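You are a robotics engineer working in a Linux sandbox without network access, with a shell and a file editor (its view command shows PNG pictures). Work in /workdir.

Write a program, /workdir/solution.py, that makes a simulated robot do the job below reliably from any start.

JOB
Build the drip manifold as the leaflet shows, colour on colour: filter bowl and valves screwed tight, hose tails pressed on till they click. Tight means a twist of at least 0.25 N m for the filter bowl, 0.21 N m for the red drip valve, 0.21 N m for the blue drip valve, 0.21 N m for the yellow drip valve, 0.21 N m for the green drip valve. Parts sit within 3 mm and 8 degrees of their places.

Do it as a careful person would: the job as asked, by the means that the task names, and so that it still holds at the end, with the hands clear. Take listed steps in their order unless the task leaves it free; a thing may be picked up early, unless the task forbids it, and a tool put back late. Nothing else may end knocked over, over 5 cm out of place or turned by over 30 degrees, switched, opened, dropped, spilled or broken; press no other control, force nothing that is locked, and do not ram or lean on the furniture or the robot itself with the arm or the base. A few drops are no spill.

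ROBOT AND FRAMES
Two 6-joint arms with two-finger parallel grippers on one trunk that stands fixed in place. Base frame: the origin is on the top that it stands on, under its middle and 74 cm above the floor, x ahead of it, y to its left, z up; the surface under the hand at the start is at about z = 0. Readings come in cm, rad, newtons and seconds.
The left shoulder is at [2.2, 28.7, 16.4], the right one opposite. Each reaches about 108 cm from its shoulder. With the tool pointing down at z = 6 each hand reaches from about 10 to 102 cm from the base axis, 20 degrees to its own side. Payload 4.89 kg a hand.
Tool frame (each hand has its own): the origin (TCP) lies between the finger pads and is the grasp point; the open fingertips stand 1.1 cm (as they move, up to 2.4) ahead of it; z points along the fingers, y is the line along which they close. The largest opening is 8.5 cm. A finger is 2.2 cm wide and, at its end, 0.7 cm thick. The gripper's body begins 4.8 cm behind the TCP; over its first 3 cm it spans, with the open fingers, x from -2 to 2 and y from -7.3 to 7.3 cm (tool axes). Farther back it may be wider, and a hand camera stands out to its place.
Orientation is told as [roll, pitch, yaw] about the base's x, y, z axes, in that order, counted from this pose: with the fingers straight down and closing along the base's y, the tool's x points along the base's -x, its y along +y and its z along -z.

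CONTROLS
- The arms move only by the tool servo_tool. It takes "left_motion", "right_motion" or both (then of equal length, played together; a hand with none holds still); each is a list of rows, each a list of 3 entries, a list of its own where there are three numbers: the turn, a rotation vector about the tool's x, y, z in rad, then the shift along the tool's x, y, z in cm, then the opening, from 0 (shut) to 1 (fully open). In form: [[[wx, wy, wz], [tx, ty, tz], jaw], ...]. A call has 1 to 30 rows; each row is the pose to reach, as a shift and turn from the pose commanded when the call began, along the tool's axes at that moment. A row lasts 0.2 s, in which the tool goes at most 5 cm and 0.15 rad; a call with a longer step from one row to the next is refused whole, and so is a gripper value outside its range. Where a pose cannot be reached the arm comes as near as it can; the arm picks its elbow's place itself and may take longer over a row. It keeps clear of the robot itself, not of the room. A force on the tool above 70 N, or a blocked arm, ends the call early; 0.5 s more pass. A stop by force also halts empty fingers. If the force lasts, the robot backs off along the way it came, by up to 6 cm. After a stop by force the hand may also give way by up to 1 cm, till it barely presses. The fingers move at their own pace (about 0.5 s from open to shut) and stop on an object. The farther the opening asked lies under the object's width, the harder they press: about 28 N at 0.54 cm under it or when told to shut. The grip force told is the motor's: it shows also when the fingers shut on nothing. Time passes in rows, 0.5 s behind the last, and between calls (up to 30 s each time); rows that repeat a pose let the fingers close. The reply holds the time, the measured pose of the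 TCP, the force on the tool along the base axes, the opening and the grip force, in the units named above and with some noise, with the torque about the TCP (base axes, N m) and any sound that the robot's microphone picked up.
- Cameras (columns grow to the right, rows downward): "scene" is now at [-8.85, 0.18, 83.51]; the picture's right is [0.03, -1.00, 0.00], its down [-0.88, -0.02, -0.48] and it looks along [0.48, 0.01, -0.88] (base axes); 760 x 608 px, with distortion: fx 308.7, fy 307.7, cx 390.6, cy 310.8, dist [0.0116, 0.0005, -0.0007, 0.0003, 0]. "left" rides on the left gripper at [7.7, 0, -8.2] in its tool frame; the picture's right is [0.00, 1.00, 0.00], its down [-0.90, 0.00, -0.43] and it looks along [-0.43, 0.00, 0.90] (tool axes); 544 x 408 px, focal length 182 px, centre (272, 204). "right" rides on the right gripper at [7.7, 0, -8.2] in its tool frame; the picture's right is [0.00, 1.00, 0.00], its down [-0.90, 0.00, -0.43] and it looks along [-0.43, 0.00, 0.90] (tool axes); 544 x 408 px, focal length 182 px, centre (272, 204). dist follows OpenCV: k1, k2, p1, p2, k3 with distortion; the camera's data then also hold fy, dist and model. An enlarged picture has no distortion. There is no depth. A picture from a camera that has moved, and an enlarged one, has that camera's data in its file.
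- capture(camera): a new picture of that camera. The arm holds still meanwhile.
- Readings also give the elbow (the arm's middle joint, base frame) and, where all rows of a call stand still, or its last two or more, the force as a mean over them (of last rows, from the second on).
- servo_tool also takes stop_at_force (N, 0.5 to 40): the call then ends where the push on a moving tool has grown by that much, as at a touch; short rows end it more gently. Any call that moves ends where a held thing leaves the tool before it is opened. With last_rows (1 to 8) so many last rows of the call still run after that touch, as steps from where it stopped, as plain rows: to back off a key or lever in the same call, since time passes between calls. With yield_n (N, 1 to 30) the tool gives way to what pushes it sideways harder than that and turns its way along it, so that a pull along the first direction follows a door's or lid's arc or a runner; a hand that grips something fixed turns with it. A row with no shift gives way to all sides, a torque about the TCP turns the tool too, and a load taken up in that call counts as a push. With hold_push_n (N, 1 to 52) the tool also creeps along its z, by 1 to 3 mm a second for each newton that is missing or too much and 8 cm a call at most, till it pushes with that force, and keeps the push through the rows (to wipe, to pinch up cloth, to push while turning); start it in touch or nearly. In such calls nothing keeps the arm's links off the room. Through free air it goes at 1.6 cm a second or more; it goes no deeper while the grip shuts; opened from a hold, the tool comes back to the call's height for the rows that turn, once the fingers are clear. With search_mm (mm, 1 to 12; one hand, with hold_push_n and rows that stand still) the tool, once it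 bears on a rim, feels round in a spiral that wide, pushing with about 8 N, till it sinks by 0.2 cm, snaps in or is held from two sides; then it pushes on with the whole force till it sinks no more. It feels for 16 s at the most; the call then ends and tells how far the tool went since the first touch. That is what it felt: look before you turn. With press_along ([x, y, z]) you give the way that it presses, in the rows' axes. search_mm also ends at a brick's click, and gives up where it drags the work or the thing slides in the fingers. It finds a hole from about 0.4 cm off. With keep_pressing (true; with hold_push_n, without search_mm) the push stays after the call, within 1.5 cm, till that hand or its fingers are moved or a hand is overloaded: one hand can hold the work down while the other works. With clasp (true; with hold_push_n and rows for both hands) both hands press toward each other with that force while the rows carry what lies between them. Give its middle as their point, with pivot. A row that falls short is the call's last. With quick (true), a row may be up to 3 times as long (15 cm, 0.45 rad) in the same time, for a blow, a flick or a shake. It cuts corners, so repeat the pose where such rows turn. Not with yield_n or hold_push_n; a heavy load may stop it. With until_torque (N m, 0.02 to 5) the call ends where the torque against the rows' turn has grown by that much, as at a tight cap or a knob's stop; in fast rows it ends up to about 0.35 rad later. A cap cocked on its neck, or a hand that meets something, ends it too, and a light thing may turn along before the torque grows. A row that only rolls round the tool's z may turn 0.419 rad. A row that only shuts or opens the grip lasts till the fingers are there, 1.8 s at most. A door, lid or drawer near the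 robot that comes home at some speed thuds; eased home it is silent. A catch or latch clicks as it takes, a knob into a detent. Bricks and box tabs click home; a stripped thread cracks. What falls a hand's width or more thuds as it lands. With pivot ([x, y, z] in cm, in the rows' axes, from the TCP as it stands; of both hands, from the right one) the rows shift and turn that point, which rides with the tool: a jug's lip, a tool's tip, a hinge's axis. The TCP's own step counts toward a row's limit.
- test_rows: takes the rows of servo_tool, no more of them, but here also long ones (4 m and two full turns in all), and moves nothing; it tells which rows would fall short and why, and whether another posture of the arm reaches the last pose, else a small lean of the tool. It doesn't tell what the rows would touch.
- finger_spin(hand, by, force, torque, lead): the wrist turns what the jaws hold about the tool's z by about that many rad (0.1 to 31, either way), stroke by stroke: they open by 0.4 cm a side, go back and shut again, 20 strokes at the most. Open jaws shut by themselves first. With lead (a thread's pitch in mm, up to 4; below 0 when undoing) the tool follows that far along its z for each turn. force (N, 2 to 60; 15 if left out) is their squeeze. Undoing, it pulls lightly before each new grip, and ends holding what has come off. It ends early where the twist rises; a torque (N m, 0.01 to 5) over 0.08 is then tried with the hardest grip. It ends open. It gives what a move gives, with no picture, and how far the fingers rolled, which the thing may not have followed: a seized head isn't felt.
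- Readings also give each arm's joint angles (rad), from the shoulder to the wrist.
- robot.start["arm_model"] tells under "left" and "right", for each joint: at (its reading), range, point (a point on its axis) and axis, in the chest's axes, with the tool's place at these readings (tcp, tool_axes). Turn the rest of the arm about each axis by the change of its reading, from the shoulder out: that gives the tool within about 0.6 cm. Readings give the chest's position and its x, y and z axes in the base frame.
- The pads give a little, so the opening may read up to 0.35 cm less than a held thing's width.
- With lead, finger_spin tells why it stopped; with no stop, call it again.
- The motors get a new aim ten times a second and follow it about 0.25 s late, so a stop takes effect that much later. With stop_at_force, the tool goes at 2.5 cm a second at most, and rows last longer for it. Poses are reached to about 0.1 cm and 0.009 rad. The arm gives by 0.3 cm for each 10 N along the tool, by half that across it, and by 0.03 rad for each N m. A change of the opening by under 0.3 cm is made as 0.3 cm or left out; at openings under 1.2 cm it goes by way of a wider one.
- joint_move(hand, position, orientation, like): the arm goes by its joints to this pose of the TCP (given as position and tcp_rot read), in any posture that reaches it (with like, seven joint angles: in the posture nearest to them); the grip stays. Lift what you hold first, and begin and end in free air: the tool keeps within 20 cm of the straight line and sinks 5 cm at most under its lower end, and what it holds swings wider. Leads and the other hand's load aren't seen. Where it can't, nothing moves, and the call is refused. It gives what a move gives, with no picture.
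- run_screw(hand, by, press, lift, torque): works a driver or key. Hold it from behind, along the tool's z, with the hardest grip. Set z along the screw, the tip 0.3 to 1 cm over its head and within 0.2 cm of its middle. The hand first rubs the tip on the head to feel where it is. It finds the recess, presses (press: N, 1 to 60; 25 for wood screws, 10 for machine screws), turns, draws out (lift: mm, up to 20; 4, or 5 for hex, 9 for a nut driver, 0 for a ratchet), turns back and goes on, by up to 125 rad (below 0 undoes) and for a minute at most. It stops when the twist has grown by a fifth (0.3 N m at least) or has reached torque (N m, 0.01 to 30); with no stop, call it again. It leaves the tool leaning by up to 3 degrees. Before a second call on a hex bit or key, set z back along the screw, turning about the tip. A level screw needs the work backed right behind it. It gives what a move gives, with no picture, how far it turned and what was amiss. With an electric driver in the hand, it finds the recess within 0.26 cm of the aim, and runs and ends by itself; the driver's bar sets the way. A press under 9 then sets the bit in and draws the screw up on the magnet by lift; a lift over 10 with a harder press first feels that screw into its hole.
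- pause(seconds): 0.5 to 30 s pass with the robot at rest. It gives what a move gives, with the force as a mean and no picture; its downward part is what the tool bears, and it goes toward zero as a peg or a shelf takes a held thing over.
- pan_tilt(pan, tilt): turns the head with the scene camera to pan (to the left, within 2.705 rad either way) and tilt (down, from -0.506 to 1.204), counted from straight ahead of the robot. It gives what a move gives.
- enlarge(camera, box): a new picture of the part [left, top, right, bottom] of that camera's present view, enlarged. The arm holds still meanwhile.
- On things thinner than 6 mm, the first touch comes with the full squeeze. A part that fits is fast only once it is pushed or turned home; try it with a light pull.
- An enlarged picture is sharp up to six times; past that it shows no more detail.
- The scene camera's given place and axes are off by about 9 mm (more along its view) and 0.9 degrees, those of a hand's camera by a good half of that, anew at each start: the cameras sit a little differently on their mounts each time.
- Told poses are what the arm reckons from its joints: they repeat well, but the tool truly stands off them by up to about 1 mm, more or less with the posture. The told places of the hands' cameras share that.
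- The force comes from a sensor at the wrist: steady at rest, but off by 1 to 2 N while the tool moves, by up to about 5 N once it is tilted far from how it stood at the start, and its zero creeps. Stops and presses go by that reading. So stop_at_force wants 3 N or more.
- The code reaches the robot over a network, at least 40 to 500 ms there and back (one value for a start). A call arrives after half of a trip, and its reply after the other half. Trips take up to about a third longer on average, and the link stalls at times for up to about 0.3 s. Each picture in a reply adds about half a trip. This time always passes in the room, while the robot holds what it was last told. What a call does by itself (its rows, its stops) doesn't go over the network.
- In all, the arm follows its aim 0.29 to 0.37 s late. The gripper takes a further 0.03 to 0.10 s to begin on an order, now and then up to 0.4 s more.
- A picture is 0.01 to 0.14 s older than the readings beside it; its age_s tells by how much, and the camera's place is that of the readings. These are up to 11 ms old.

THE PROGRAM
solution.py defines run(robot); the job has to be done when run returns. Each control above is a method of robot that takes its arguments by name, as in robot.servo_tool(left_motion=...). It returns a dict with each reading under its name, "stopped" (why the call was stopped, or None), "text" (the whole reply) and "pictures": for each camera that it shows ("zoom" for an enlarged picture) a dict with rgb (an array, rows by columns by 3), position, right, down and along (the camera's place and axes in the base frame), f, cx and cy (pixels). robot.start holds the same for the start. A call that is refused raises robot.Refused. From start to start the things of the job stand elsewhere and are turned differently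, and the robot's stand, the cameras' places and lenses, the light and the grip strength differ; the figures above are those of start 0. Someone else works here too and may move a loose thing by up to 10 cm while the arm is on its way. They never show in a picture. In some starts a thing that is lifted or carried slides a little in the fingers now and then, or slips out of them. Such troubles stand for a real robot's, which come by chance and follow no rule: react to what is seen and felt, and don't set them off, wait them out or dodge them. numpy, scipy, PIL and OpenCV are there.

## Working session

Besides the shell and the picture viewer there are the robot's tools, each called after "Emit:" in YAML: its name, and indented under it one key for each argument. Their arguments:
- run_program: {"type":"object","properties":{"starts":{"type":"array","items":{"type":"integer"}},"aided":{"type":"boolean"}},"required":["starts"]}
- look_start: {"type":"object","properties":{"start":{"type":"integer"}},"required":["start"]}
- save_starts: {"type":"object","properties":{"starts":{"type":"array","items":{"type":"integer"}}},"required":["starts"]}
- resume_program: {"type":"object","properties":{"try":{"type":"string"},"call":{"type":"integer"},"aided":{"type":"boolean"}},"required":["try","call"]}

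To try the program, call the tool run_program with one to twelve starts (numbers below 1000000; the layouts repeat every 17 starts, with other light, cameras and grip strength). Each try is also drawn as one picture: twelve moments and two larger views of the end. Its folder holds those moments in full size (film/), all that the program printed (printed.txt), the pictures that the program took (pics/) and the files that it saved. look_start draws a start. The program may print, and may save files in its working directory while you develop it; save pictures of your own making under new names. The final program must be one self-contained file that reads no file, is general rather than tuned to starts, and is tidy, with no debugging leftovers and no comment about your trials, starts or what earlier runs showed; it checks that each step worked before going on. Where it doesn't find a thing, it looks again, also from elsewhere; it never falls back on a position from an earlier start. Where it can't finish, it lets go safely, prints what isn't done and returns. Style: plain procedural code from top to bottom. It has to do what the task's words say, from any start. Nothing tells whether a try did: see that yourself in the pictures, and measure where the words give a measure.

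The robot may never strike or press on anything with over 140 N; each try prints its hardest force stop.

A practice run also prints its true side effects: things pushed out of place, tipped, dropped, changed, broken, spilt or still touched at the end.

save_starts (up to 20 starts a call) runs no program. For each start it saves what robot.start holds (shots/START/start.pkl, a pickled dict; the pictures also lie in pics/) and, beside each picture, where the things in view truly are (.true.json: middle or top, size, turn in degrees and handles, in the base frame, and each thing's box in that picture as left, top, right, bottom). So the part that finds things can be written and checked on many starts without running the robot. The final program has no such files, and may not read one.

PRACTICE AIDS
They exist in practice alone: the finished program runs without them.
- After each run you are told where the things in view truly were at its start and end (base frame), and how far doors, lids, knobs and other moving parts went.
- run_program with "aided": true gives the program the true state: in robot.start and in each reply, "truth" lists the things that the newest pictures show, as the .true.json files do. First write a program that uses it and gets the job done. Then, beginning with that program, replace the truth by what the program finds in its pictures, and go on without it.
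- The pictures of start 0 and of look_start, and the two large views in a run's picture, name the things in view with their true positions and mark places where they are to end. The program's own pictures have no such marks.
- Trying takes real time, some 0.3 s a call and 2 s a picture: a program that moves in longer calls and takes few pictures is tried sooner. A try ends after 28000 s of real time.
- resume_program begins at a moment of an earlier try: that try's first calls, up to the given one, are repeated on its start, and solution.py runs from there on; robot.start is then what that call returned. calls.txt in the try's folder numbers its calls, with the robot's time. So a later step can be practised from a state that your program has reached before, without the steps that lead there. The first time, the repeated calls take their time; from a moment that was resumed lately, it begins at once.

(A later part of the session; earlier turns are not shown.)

View /workdir/runs/002_start0/pics/001_zoom.png

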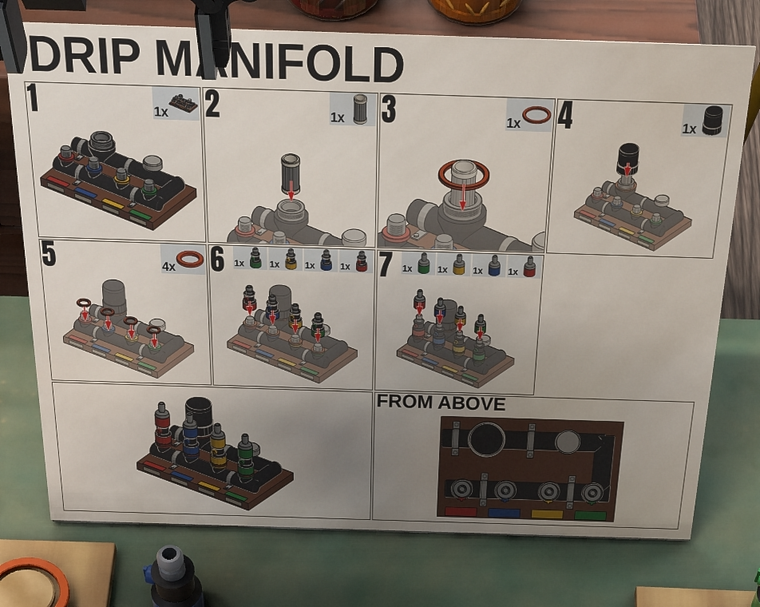

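View /workdir/runs/002_start0/pics/006_zoom.png

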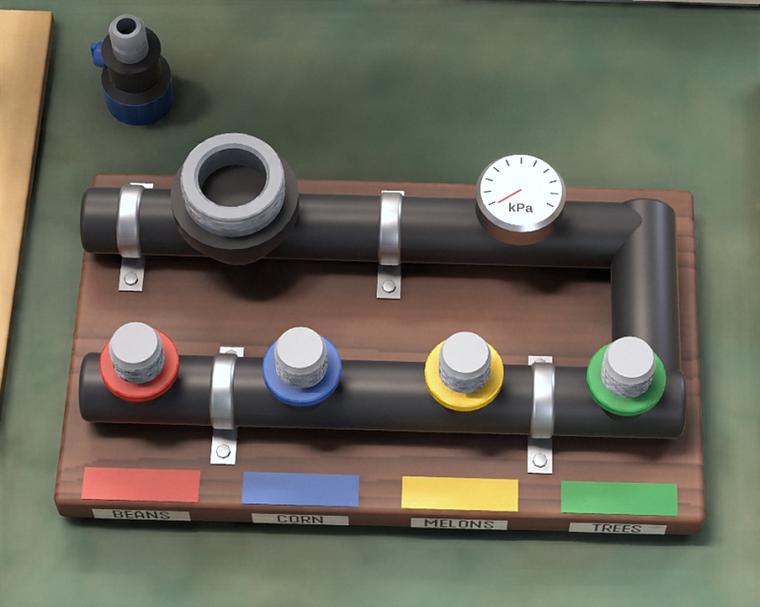

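View /workdir/runs/002_start0/pics/007_zoom.png

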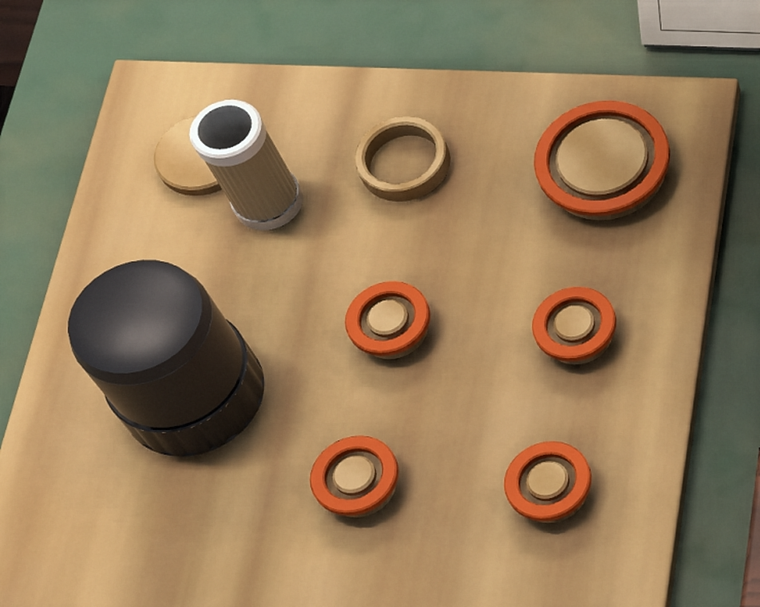

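View /workdir/runs/002_start0/pics/008_zoom.png

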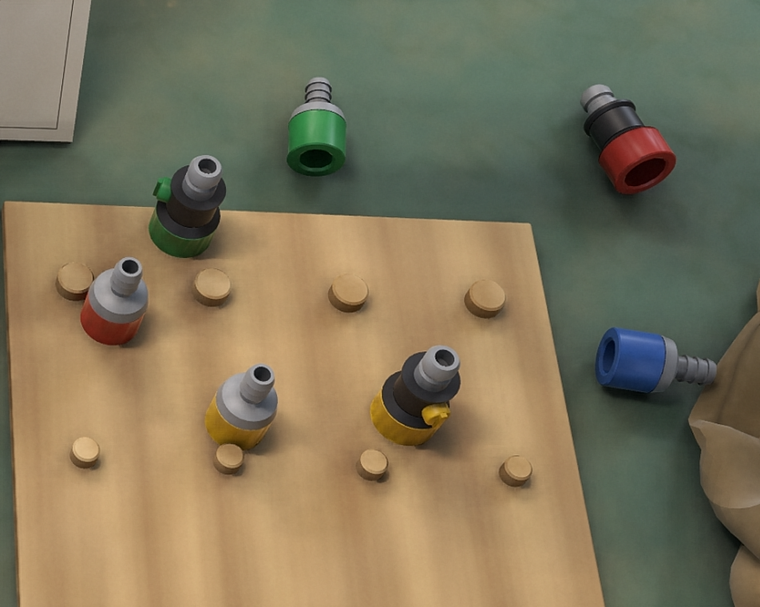

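View /workdir/runs/002_start0/film.png

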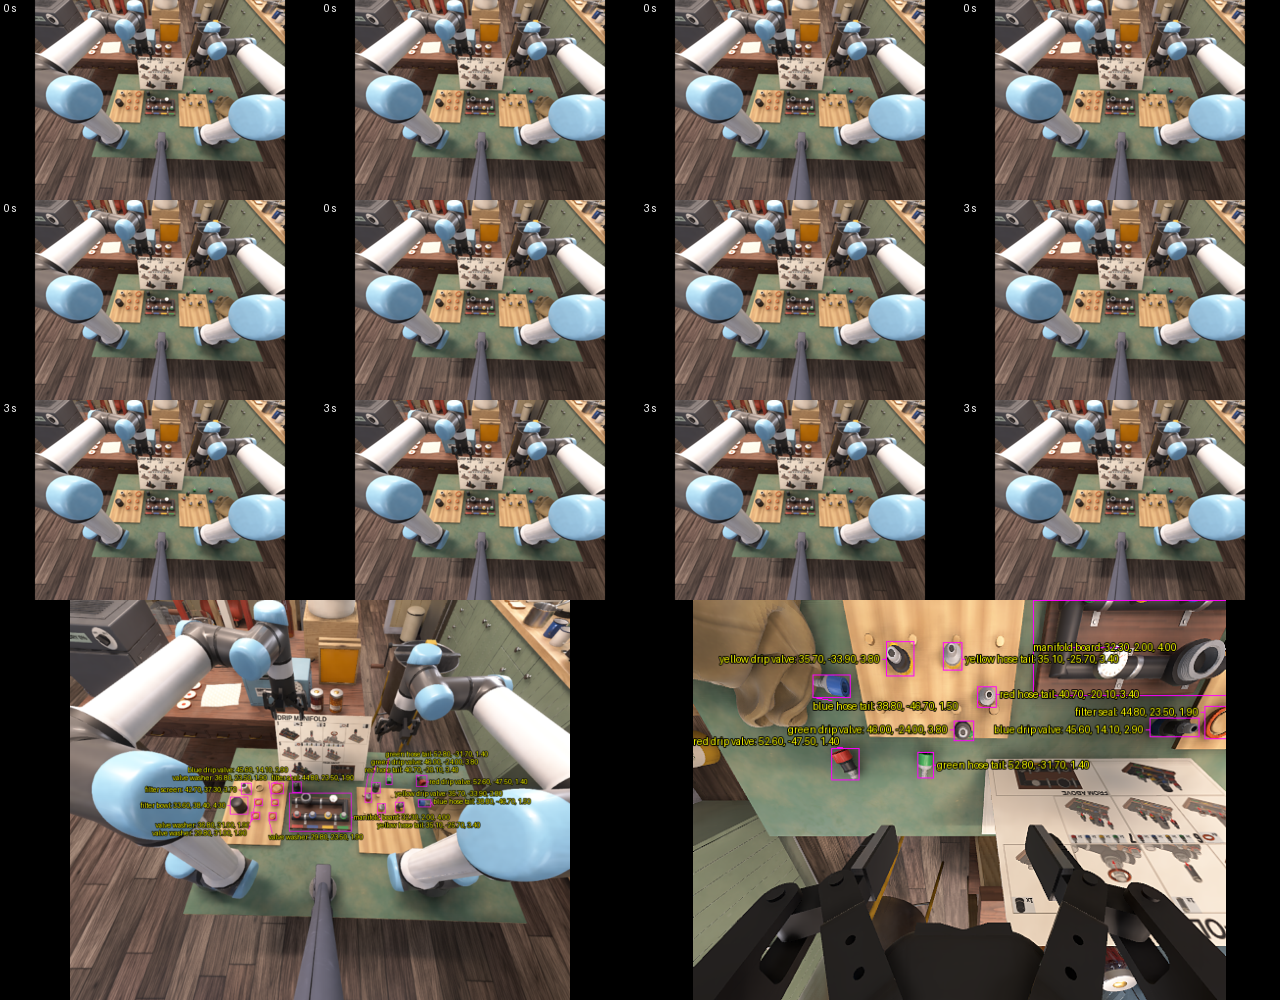

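```bash
cd /workdir && python3 -c "
import json,pickle
for s in range(17):
    d=pickle.load(open(f'shots/{s}/start.pkl','rb'))
    T={}
    for c in ['scene','left','right']:
        for t in json.load(open(f'shots/{s}/pics/000_{c}.true.json'))['things']:
            T[(t['name'],tuple(t['centre']))]=t
    print('== start',s,d['left_position'],d['right_position'],d['head pan, tilt'],d['pictures']['scene']['position'],d['chest position'], d['pictures']['scene']['f'], d['pictures']['left']['f'])
    for t in T.values(): print('   ',t['name'].ljust(18),t['centre'],t['size'],t['yaw'],t['tilt'])
" > layouts.txt; head -120 layouts.txt; pip list 2>/dev/null
```

```text
== start 0 [54.27, 14.34, 34.86] [50.46, -24.43, 29.03] [0.024, 1.066] [-8.85  0.18 83.51] [-0.01, 0.01, 16.37] 308.7 181.6
    manifold board     [32.3, 2.0, 4.0] [27.0, 16.0, 7.9] -90.0 0
    filter seal        [44.8, 23.5, 1.9] [5.6, 5.6, 0.4] -90.0 0
    filter screen      [42.7, 37.3, 3.7] [2.8, 2.8, 5.6] 103.0 0
    valve washer       [36.8, 31.0, 1.9] [3.3, 3.3, 0.4] -90.0 0
    valve washer       [36.8, 23.5, 1.9] [3.3, 3.3, 0.4] -90.0 0
    valve washer       [29.8, 31.0, 1.9] [3.3, 3.3, 0.4] -90.0 0
    valve washer       [29.8, 23.5, 1.9] [3.3, 3.3, 0.4] -90.0 0
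    filter bowl        [33.6, 38.4, 4.3] [5.5, 5.5, 6.8] -16.0 0
    red drip valve     [52.6, -47.5, 1.4] [3.2, 3.4, 5.8] 114.0 97
    red hose tail      [40.7, -20.1, 3.4] [2.9, 2.9, 5.0] 106.0 0
    blue drip valve    [45.6, 14.1, 2.9] [3.2, 3.4, 5.8] 167.0 0
    blue hose tail     [38.8, -46.7, 1.5] [2.9, 2.9, 5.0] -9.0 90
    yellow drip valve  [35.7, -33.9, 3.8] [3.2, 3.4, 5.8] -76.0 0
    yellow hose tail   [35.1, -25.7, 3.4] [2.9, 2.9, 5.0] 65.0 0
    green drip valve   [46.0, -24.0, 3.8] [3.2, 3.4, 5.8] 160.0 0
    green hose tail    [52.8, -31.7, 1.4] [2.9, 2.9, 5.0] -99.0 90
== start 1 [48.39, 28.42, 34.63] [56.38, -21.33, 26.2] [0.115, 1.021] [-8.54  0.87 83.84] [-0.02, 0.01, 16.4] 335.3 181.6
    manifold board     [32.3, 12.0, 4.0] [27.0, 16.0, 7.9] -90.0 0
    filter seal        [44.8, 33.5, 1.9] [5.6, 5.6, 0.4] -90.0 0
    filter screen      [41.7, 52.3, 3.7] [2.8, 2.8, 5.6] 167.0 0
    valve washer       [36.8, 41.0, 1.9] [3.3, 3.3, 0.4] -90.0 0
    valve washer       [36.8, 33.5, 1.9] [3.3, 3.3, 0.4] -90.0 0
    valve washer       [29.8, 41.0, 1.9] [3.3, 3.3, 0.4] -90.0 0
    valve washer       [29.8, 33.5, 1.9] [3.3, 3.3, 0.4] -90.0 0
    filter bowl        [50.7, 57.0, 3.8] [5.5, 5.5, 6.8] 8.0 11
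    red drip valve     [52.1, -37.2, 1.5] [3.2, 3.4, 5.8] -165.0 96
    red hose tail      [32.4, -12.4, 3.4] [2.9, 2.9, 5.0] -123.0 0
    blue drip valve    [46.3, 3.2, 2.9] [3.2, 3.4, 5.8] 171.0 0
    blue hose tail     [44.1, -23.8, 3.4] [2.9, 2.9, 5.0] 156.0 0
    yellow drip valve  [41.6, -36.4, 1.4] [3.2, 3.4, 5.8] 16.0 96
    yellow hose tail   [40.2, -6.0, 3.4] [2.9, 2.9, 5.0] 177.0 0
    green drip valve   [57.0, -22.9, 1.4] [3.2, 3.4, 5.8] 135.0 97
    green hose tail    [32.7, -22.1, 3.4] [2.9, 2.9, 5.0] -77.0 0
== start 2 [53.82, 15.84, 34.8] [61.76, -36.16, 33.12] [0.066, 1.049] [-8.73  0.49 83.64] [-0.0, 0.01, 16.41] 403.2 181.6
    manifold board     [32.3, 2.0, 4.0] [27.0, 16.0, 7.9] -90.0 0
    filter seal        [44.8, 23.5, 1.9] [5.6, 5.6, 0.4] -90.0 0
    filter screen      [49.0, 34.0, 3.7] [2.8, 2.8, 5.6] 70.0 0
    valve washer       [36.8, 31.0, 1.9] [3.3, 3.3, 0.4] -90.0 0
    valve washer       [36.8, 23.5, 1.9] [3.3, 3.3, 0.4] -90.0 0
    valve washer       [29.8, 31.0, 1.9] [3.3, 3.3, 0.4] -90.0 0
    valve washer       [29.8, 23.5, 1.9] [3.3, 3.3, 0.4] -90.0 0
    filter bowl        [40.6, 47.1, 4.0] [5.5, 5.5, 6.8] 179.0 15
    red drip valve     [44.2, -29.9, 3.8] [3.2, 3.4, 5.8] 12.0 0
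    red hose tail      [27.9, -24.9, 3.4] [2.9, 2.9, 5.0] 21.0 0
    blue drip valve    [47.6, 3.2, 2.9] [3.2, 3.4, 5.8] -104.0 0
    blue hose tail     [30.5, -40.2, 3.4] [2.9, 2.9, 5.0] -62.0 0
    yellow drip valve  [48.1, -37.4, 3.8] [3.2, 3.4, 5.8] 40.0 0
    yellow hose tail   [42.9, -24.5, 3.4] [2.9, 2.9, 5.0] 151.0 0
    green drip valve   [39.4, -41.3, 3.8] [3.2, 3.4, 5.8] -30.0 0
    green hose tail    [41.8, -34.9, 3.4] [2.9, 2.9, 5.0] -87.0 0
== start 3 [61.19, 32.77, 30.69] [46.78, -8.35, 35.74] [0.176, 1.033] [-8.7   1.3  83.75] [-0.01, 0.01, 16.4] 378.8 181.6
    manifold board     [32.3, 12.0, 4.0] [27.0, 16.0, 7.9] -90.0 0
    filter seal        [44.8, 33.5, 1.9] [5.6, 5.6, 0.4] -90.0 0
    filter screen      [49.5, 54.8, 3.7] [2.8, 2.8, 5.6] -44.0 0
    valve washer       [36.8, 41.0, 1.9] [3.3, 3.3, 0.4] -90.0 0
    valve washer       [36.8, 33.5, 1.9] [3.3, 3.3, 0.4] -90.0 0
    valve washer       [29.8, 41.0, 1.9] [3.3, 3.3, 0.4] -90.0 0
    valve washer       [29.8, 33.5, 1.9] [3.3, 3.3, 0.4] -90.0 0
    filter bowl        [36.2, 51.2, 4.3] [5.5, 5.5, 6.8] 105.0 0
    red drip valve     [56.4, -25.1, 1.5] [3.2, 3.4, 5.8] -140.0 96
    red hose tail      [29.7, -16.6, 3.4] [2.9, 2.9, 5.0] -67.0 0
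    blue drip valve    [45.6, 11.5, 2.9] [3.2, 3.4, 5.8] 95.0 0
    blue hose tail     [33.7, -25.4, 3.4] [2.9, 2.9, 5.0] -19.0 0
    yellow drip valve  [42.9, -29.8, 3.8] [3.2, 3.4, 5.8] -166.0 0
    yellow hose tail   [36.1, -10.7, 3.4] [2.9, 2.9, 5.0] 8.0 0
    green drip valve   [55.6, -17.3, 1.4] [3.2, 3.4, 5.8] 89.0 96
    green hose tail    [36.8, -19.3, 3.4] [2.9, 2.9, 5.0] -19.0 0
== start 4 [54.25, 14.33, 29.95] [57.84, -30.16, 28.84] [0.072, 1.023] [-8.54  0.54 83.82] [-0.01, 0.0, 16.4] 375.0 181.6
    manifold board     [32.3, 3.2, 4.0] [27.0, 16.0, 7.9] -90.0 0
    filter seal        [44.8, 23.5, 1.9] [5.6, 5.6, 0.4] -90.0 0
    filter screen      [41.6, 36.1, 3.7] [2.8, 2.8, 5.6] 14.0 0
    valve washer       [36.8, 31.0, 1.9] [3.3, 3.3, 0.4] -90.0 0
    valve washer       [36.8, 23.5, 1.9] [3.3, 3.3, 0.4] -90.0 0
    valve washer       [29.8, 31.0, 1.9] [3.3, 3.3, 0.4] -90.0 0
    valve washer       [29.8, 23.5, 1.9] [3.3, 3.3, 0.4] -90.0 0
    filter bowl        [49.6, 46.9, 3.9] [5.5, 5.5, 6.8] -15.0 12
    red drip valve     [38.3, -39.1, 3.8] [3.2, 3.4, 5.8] 103.0 0
    red hose tail      [28.7, -26.5, 3.4] [2.9, 2.9, 5.0] 116.0 0
    blue drip valve    [46.5, -2.2, 2.9] [3.2, 3.4, 5.8] -163.0 0
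    blue hose tail     [37.4, -33.0, 3.4] [2.9, 2.9, 5.0] -75.0 0
    yellow drip valve  [56.6, -38.9, 1.4] [3.2, 3.4, 5.8] 58.0 97
    yellow hose tail   [38.6, -20.7, 3.4] [2.9, 2.9, 5.0] -172.0 0
    green drip valve   [44.7, -24.6, 3.8] [3.2, 3.4, 5.8] -90.0 0
    green hose tail    [55.8, -23.8, 1.3] [2.9, 2.9, 5.0] -41.0 104
== start 5 [56.41, 33.85, 32.91] [59.89, -25.52, 31.21] [0.12, 1.051] [-8.78  0.88 83.62] [-0.01, 0.01, 16.4] 299.7 181.6
    manifold board     [39.2, 12.8, 4.0] [27.0, 16.0, 7.9] -83.0 0
    filter seal        [44.8, 33.5, 1.9] [5.6, 5.6, 0.4] -90.0 0
    filter screen      [37.2, 47.2, 3.7] [2.8, 2.8, 5.6] 79.0 0
    valve washer       [36.8, 41.0, 1.9] [3.3, 3.3, 0.4] -90.0 0
    valve washer       [36.8, 33.5, 1.9] [3.3, 3.3, 0.4] -90.0 0
    valve washer       [29.8, 41.0, 1.9] [3.3, 3.3, 0.4] -90.0 0
    valve washer       [29.8, 33.5, 1.9] [3.3, 3.3, 0.4] -90.0 0
    filter bowl        [37.9, 54.8, 4.3] [5.5, 5.5, 6.8] -132.0 0
    red drip valve     [31.3, -22.9, 3.8] [3.2, 3.4, 5.8] 74.0 0
    red hose tail      [34.0, -11.8, 3.4] [2.9, 2.9, 5.0] -100.0 0
    blue drip valve    [44.7, -7.8, 3.8] [3.2, 3.4, 5.8] -90.0 0
    blue hose tail     [44.1, -18.8, 3.4] [2.9, 2.9, 5.0] -90.0 0
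    yellow drip valve  [41.4, -34.9, 1.4] [3.2, 3.4, 5.8] 6.0 96
    yellow hose tail   [37.1, -6.8, 3.4] [2.9, 2.9, 5.0] -63.0 0
    green drip valve   [54.7, -17.8, 1.7] [3.2, 3.4, 5.8] 107.0 90
    green hose tail    [33.0, -36.5, 1.6] [2.9, 2.9, 5.0] -179.0 86
== start 6 [60.16, 32.63, 33.65] [53.82, -15.81, 33.98] [0.147, 1.026] [-8.62  1.08 83.8 ] [0.02, 0.0, 16.4] 345.9 181.6
    manifold board     [32.5, 12.7, 4.0] [27.0, 16.0, 7.9] -91.0 0
    filter seal        [44.0, 34.0, 1.9] [5.6, 5.6, 0.4] -89.0 0
    filter screen      [51.3, 42.6, 2.8] [2.8, 2.8, 5.6] -19.0 0
    valve washer       [35.9, 41.3, 1.9] [3.3, 3.3, 0.4] -89.0 0
    valve washer       [36.0, 33.8, 1.9] [3.3, 3.3, 0.4] -89.0 0
    valve washer       [28.9, 41.2, 1.9] [3.3, 3.3, 0.4] -89.0 0
    valve washer       [29.0, 33.7, 1.9] [3.3, 3.3, 0.4] -89.0 0
    red drip valve     [46.5, -11.0, 3.8] [3.2, 3.4, 5.8] 16.0 0
    red hose tail      [41.4, -15.6, 3.4] [2.9, 2.9, 5.0] 12.0 0
    blue drip valve    [45.9, 0.9, 2.9] [3.2, 3.4, 5.8] -49.0 0
    blue hose tail     [34.5, -35.8, 1.5] [2.9, 2.9, 5.0] -10.0 87
    yellow drip valve  [55.9, -19.5, 1.4] [3.2, 3.4, 5.8] 62.0 97
    yellow hose tail   [29.0, -16.1, 3.4] [2.9, 2.9, 5.0] -33.0 0
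    green drip valve   [59.0, -11.3, 1.4] [3.2, 3.4, 5.8] 42.0 98
    green hose tail    [41.9, -23.9, 3.4] [2.9, 2.9, 5.0] 109.0 0
    manifold leaflet   [61.7, 11.2, 13.3] [42.0, 19.3, 26.5] -91.0 0
== start 7 [54.71, 12.51, 35.94] [64.33, -44.1, 32.1] [0.033, 1.047] [-8.7   0.25 83.64] [0.0, 0.01, 16.4] 390.5 181.6Traceback (most recent call last):
  File "<string>", line 10, in <module>
    for t in T.values(): print('   ',t['name'].ljust(18),t['centre'],t['size'],t['yaw'],t['tilt'])
                                                                     ~^^^^^^^^
KeyError: 'size'
```

```bash
cd /workdir && python3 -c "
import pickle,numpy as np,cv2
ims=[]
for s in range(17):
    d=pickle.load(open(f'shots/{s}/start.pkl','rb'))
    im=d['pictures']['scene']['rgb'][160:420,170:610]
    im=cv2.resize(im,None,fx=1.8,fy=1.8,interpolation=cv2.INTER_CUBIC)
    cv2.putText(im,str(s),(10,30),0,1,(255,255,0),2)
    ims.append(im)
ims.append(ims[0]*0)
for k in range(3):
    g=np.vstack([np.hstack(ims[k*6+i*2:k*6+i*2+2]) for i in range(3)])
    cv2.imwrite(f'pics/ov{k}.png',g[...,::-1])
"
```

```text
(no output)
```

```bash
cd /workdir && python3 -c "
import json,pickle
for s in range(7,17):
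    d=pickle.load(open(f'shots/{s}/start.pkl','rb'))
    T={}
    for c in ['scene','left','right']:
        for t in json.load(open(f'shots/{s}/pics/000_{c}.true.json'))['things']:
            T[(t['name'],tuple(t.get('centre',[])))]=t
    print('== start',s,d['left_position'],d['right_position'],d['head pan, tilt'], d['pictures']['scene']['f'])
    for t in T.values():
        if 'size' not in t: print(t); continue
        if t['name']=='valve washer': continue
        print('  ',t['name'],t['centre'],t['yaw'],t['tilt'], t['size'] if 'leaf' in t['name'] else '')
"; python3 -c "
import numpy, scipy, cv2, PIL; print(numpy.__version__, scipy.__version__, cv2.__version__, PIL.__version__)
import importlib
for m in ['torch','sklearn','matplotlib','numba','skimage','jax','mujoco']:
    try: importlib.import_module(m); print(m,'ok')
    except Exception as e: print(m,'no')
"; which gcc g++ cc
```

```text
== start 7 [54.71, 12.51, 35.94] [64.33, -44.1, 32.1] [0.033, 1.047] 390.5
   manifold board [32.3, 2.0, 4.0] -90.0 0 
   filter seal [44.8, 23.5, 1.9] -90.0 0 
   filter screen [48.8, 33.3, 3.7] 30.0 0 
   filter bowl [38.0, 41.0, 4.3] -55.0 0 
   red drip valve [54.2, -24.3, 1.4] 81.0 96 
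   red hose tail [38.3, -24.2, 3.4] 39.0 0 
   blue drip valve [47.8, -6.0, 2.9] -148.0 0 
   blue hose tail [55.4, -37.8, 1.3] 96.0 104 
   yellow drip valve [30.9, -36.8, 3.8] 10.0 0 
   yellow hose tail [29.2, -16.7, 3.4] -2.0 0 
   green drip valve [38.8, -36.6, 3.8] 65.0 0 
   green hose tail [37.6, -31.2, 3.4] 44.0 0 
== start 8 [50.58, 24.37, 34.59] [53.66, -16.48, 34.34] [0.147, 1.045] 373.6
   manifold board [32.3, 12.0, 4.0] -90.0 0 
   filter seal [44.8, 33.5, 1.9] -90.0 0 
   filter screen [49.1, 40.4, 3.7] 151.0 0 
   filter bowl [33.5, 55.0, 4.3] 155.0 0 
   red drip valve [41.9, -22.6, 3.8] -173.0 0 
   red hose tail [28.6, -12.9, 3.4] -59.0 0 
   blue drip valve [47.9, -6.8, 3.8] 39.0 0 
   blue hose tail [55.1, -22.9, 1.5] 84.0 90 
   yellow drip valve [50.5, -37.7, 1.4] -36.0 97 
   yellow hose tail [39.1, -5.5, 3.4] 34.0 0 
   green drip valve [42.2, -17.2, 3.8] -122.0 0 
   green hose tail [35.8, -37.0, 1.4] 18.0 90 
== start 9 [53.89, 15.62, 29.03] [59.72, -39.75, 29.56] [0.063, 1.051] 357.7
   manifold board [32.3, 2.0, 4.0] -90.0 0 
   filter seal [44.8, 23.5, 1.9] -90.0 0 
   filter screen [31.2, 42.5, 3.7] -108.0 0 
   filter bowl [46.1, 46.7, 4.1] 12.0 19 
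   red drip valve [42.6, -29.8, 3.8] -146.0 0 
   red hose tail [37.1, -26.5, 3.4] 77.0 0 
   blue drip valve [47.8, -18.7, 3.8] 116.0 0 
   blue hose tail [30.5, -27.9, 3.4] 126.0 0 
   yellow drip valve [46.9, -40.7, 3.8] 88.0 0 
   yellow hose tail [34.2, -20.8, 3.4] 29.0 0 
   green drip valve [34.3, -33.5, 3.8] 103.0 0 
   green hose tail [56.5, -26.6, 2.5] -100.0 0 
== start 10 [56.46, 26.88, 27.13] [61.31, -20.29, 27.62] [0.192, 1.047] 332.1
   manifold board [32.3, 12.0, 4.0] -90.0 0 
   filter seal [44.8, 33.5, 1.9] -90.0 0 
   filter screen [37.9, 50.9, 3.7] -78.0 0 
   filter bowl [44.8, 56.9, 4.0] 109.0 17 
   red drip valve [47.8, -21.3, 3.8] -7.0 0 
   red hose tail [38.6, -10.4, 3.4] -8.0 0 
   blue drip valve [48.2, -5.4, 3.8] -107.0 0 
   blue hose tail [30.5, -27.7, 3.4] -171.0 0 
   yellow drip valve [55.5, -31.3, 1.7] 85.0 87 
   yellow hose tail [30.5, -8.4, 3.4] -21.0 0 
   green drip valve [44.7, -14.6, 3.8] -90.0 0 
   green hose tail [38.0, -21.8, 3.4] -66.0 0 
== start 11 [53.84, 15.87, 33.42] [58.55, -29.1, 34.09] [0.059, 1.054] 357.2
   manifold board [32.3, 2.0, 4.0] -90.0 0 
   filter seal [44.8, 23.5, 1.9] -90.0 0 
   filter screen [42.0, 33.8, 3.7] 101.0 0 
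   filter bowl [45.7, 47.3, 4.0] 91.0 14 
   red drip valve [32.4, -32.2, 3.8] -13.0 0 
   red hose tail [29.9, -25.3, 3.4] 105.0 0 
   blue drip valve [47.7, -9.7, 2.9] 174.0 0 
   blue hose tail [46.6, -21.3, 3.4] -1.0 0 
   yellow drip valve [46.5, -40.3, 3.8] -157.0 0 
   yellow hose tail [29.8, -18.7, 3.4] -68.0 0 
   green drip valve [54.9, -27.5, 1.5] -105.0 97 
   green hose tail [38.0, -28.3, 3.4] 180.0 0 
== start 12 [54.84, 12.2, 30.95] [59.76, -30.22, 33.73] [-0.065, 1.04] 348.0
   manifold board [32.4, 3.0, 4.0] -89.0 0 
   filter seal [44.8, 23.5, 1.9] -90.0 0 
   filter screen [51.3, 43.0, 2.8] 41.0 0 
   filter bowl [51.7, 35.4, 3.9] -72.0 13 
   red drip valve [32.9, -29.2, 3.8] 145.0 0 
   red hose tail [30.2, -17.8, 3.4] 108.0 0 
   blue drip valve [43.7, -8.5, 1.4] 157.0 97 
   blue hose tail [32.4, -41.4, 3.4] -45.0 0 
   yellow drip valve [44.7, -47.5, 1.4] 24.0 97 
   yellow hose tail [41.1, -19.6, 3.4] 170.0 0 
   green drip valve [37.8, -39.4, 3.8] -17.0 0 
   green hose tail [39.5, -28.3, 3.4] -149.0 0 
== start 13 [54.92, 11.49, 29.95] [50.02, -25.4, 35.89] [-0.019, 1.038] 305.7
   manifold board [32.3, 2.0, 4.0] -90.0 0 
   filter seal [43.9, 23.6, 1.9] -91.0 0 
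   filter screen [32.3, 39.0, 3.7] 175.0 0 
   filter bowl [50.9, 38.6, 4.0] 68.0 15 
   red drip valve [38.8, -31.5, 3.8] 84.0 0 
   red hose tail [40.5, -16.8, 3.4] 100.0 0 
   blue drip valve [46.5, -9.3, 1.4] -130.0 96 
   blue hose tail [37.9, -46.5, 1.4] 4.0 90 
   yellow drip valve [55.9, -41.2, 1.4] 114.0 96 
   yellow hose tail [29.9, -15.2, 3.4] -4.0 0 
   green drip valve [55.3, -30.9, 1.5] -123.0 96 
   green hose tail [32.1, -31.2, 3.4] -169.0 0 
== start 14 [64.18, 35.88, 32.12] [53.77, -16.1, 26.85] [0.098, 0.883] 327.2
   manifold board [32.3, 12.0, 4.0] -90.0 0 
   filter seal [44.8, 33.5, 1.9] -90.0 0 
   filter screen [49.3, 39.7, 3.7] 15.0 0 
   red drip valve [45.6, -17.8, 3.8] -153.0 0 
   red hose tail [31.7, -15.5, 3.4] 44.0 0 
   blue drip valve [48.4, -8.9, 3.8] -176.0 0 
   blue hose tail [38.4, -20.8, 3.4] -14.0 0 
   yellow drip valve [41.7, -30.6, 3.8] -35.0 0 
   yellow hose tail [39.4, -8.2, 3.4] -26.0 0 
   green drip valve [30.6, -26.9, 3.8] -52.0 0 
   green hose tail [48.5, -28.1, 3.4] 49.0 0 
{'name': 'jar sealer switch', 'centre': [89.5, 26.0, 15.8], 'handles': [[88.9, 26.0, 15.5]], 'moves': 'turns', 'axis': [0.0, 1.0, 0.0], 'pivot': [91.0, 26.0, 16.5], 'now': -0.0, 'shut_open': [0.0, 50.0]}
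== start 15 [48.41, 28.37, 35.16] [59.76, -19.63, 28.04] [0.112, 1.042] 347.0
   manifold board [32.3, 12.0, 4.0] -90.0 0 
   filter seal [44.8, 33.5, 1.9] -90.0 0 
   filter screen [54.0, 54.7, 1.4] -89.0 90 
   filter bowl [39.4, 48.0, 4.3] -91.0 0 
   red drip valve [47.0, -22.6, 3.8] 16.0 0 
   red hose tail [41.8, -11.2, 3.4] -19.0 0 
   blue drip valve [44.8, 17.6, 2.9] -38.0 0 
   blue hose tail [54.2, -32.5, 1.5] -120.0 90 
   yellow drip valve [42.2, -28.9, 3.8] -12.0 0 
   yellow hose tail [37.5, -5.7, 3.4] -3.0 0 
   green drip valve [47.3, -12.8, 3.8] 78.0 0 
   green hose tail [30.6, -31.8, 3.4] -136.0 0 
== start 16 [69.19, 41.71, 27.42] [63.77, -22.38, 25.58] [0.319, 0.995] 354.1
   manifold board [32.3, 12.0, 4.0] -90.0 0 
   filter seal [45.1, 33.6, 1.9] -90.0 0 
   filter screen [49.6, 52.1, 3.7] 135.0 0 
   red drip valve [54.8, -25.2, 1.4] 57.0 97 
   red hose tail [34.4, -12.7, 3.4] -136.0 0 
   blue drip valve [47.9, -8.7, 3.8] -38.0 0 
   blue hose tail [36.0, -24.5, 3.4] 138.0 0 
   yellow drip valve [41.3, -29.6, 3.8] 85.0 0 
   yellow hose tail [38.4, -6.4, 3.4] 115.0 0 
   green drip valve [44.7, -14.6, 3.8] -90.0 0 
   green hose tail [30.4, -28.4, 3.4] -168.0 0 
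{'name': 'jar sealer switch', 'centre': [89.5, 26.0, 15.8], 'handles': [[88.9, 26.0, 15.5]], 'moves': 'turns', 'axis': [0.0, 1.0, 0.0], 'pivot': [91.0, 26.0, 16.5], 'now': -0.0, 'shut_open': [0.0, 50.0]}
{'name': 'jar sealer lid', 'centre': [100.4, 42.0, 27.9], 'handles': [[88.2, 42.0, 28.5]], 'moves': 'turns', 'axis': [0.0, 1.0, 0.0], 'pivot': [110.8, 42.0, 28.6], 'now': -0.0, 'shut_open': [0.0, 100.0]}
2.3.5 1.16.1 4.12.0 12.3.0
torch no
sklearn no
matplotlib no
numba no
skimage no
jax no
mujoco okwhich: no gcc in (/usr/local/sbin:/usr/local/bin:/usr/sbin:/usr/bin:/sbin:/bin)
which: no g++ in (/usr/local/sbin:/usr/local/bin:/usr/sbin:/usr/bin:/sbin:/bin)
which: no cc in (/usr/local/sbin:/usr/local/bin:/usr/sbin:/usr/bin:/sbin:/bin)
```

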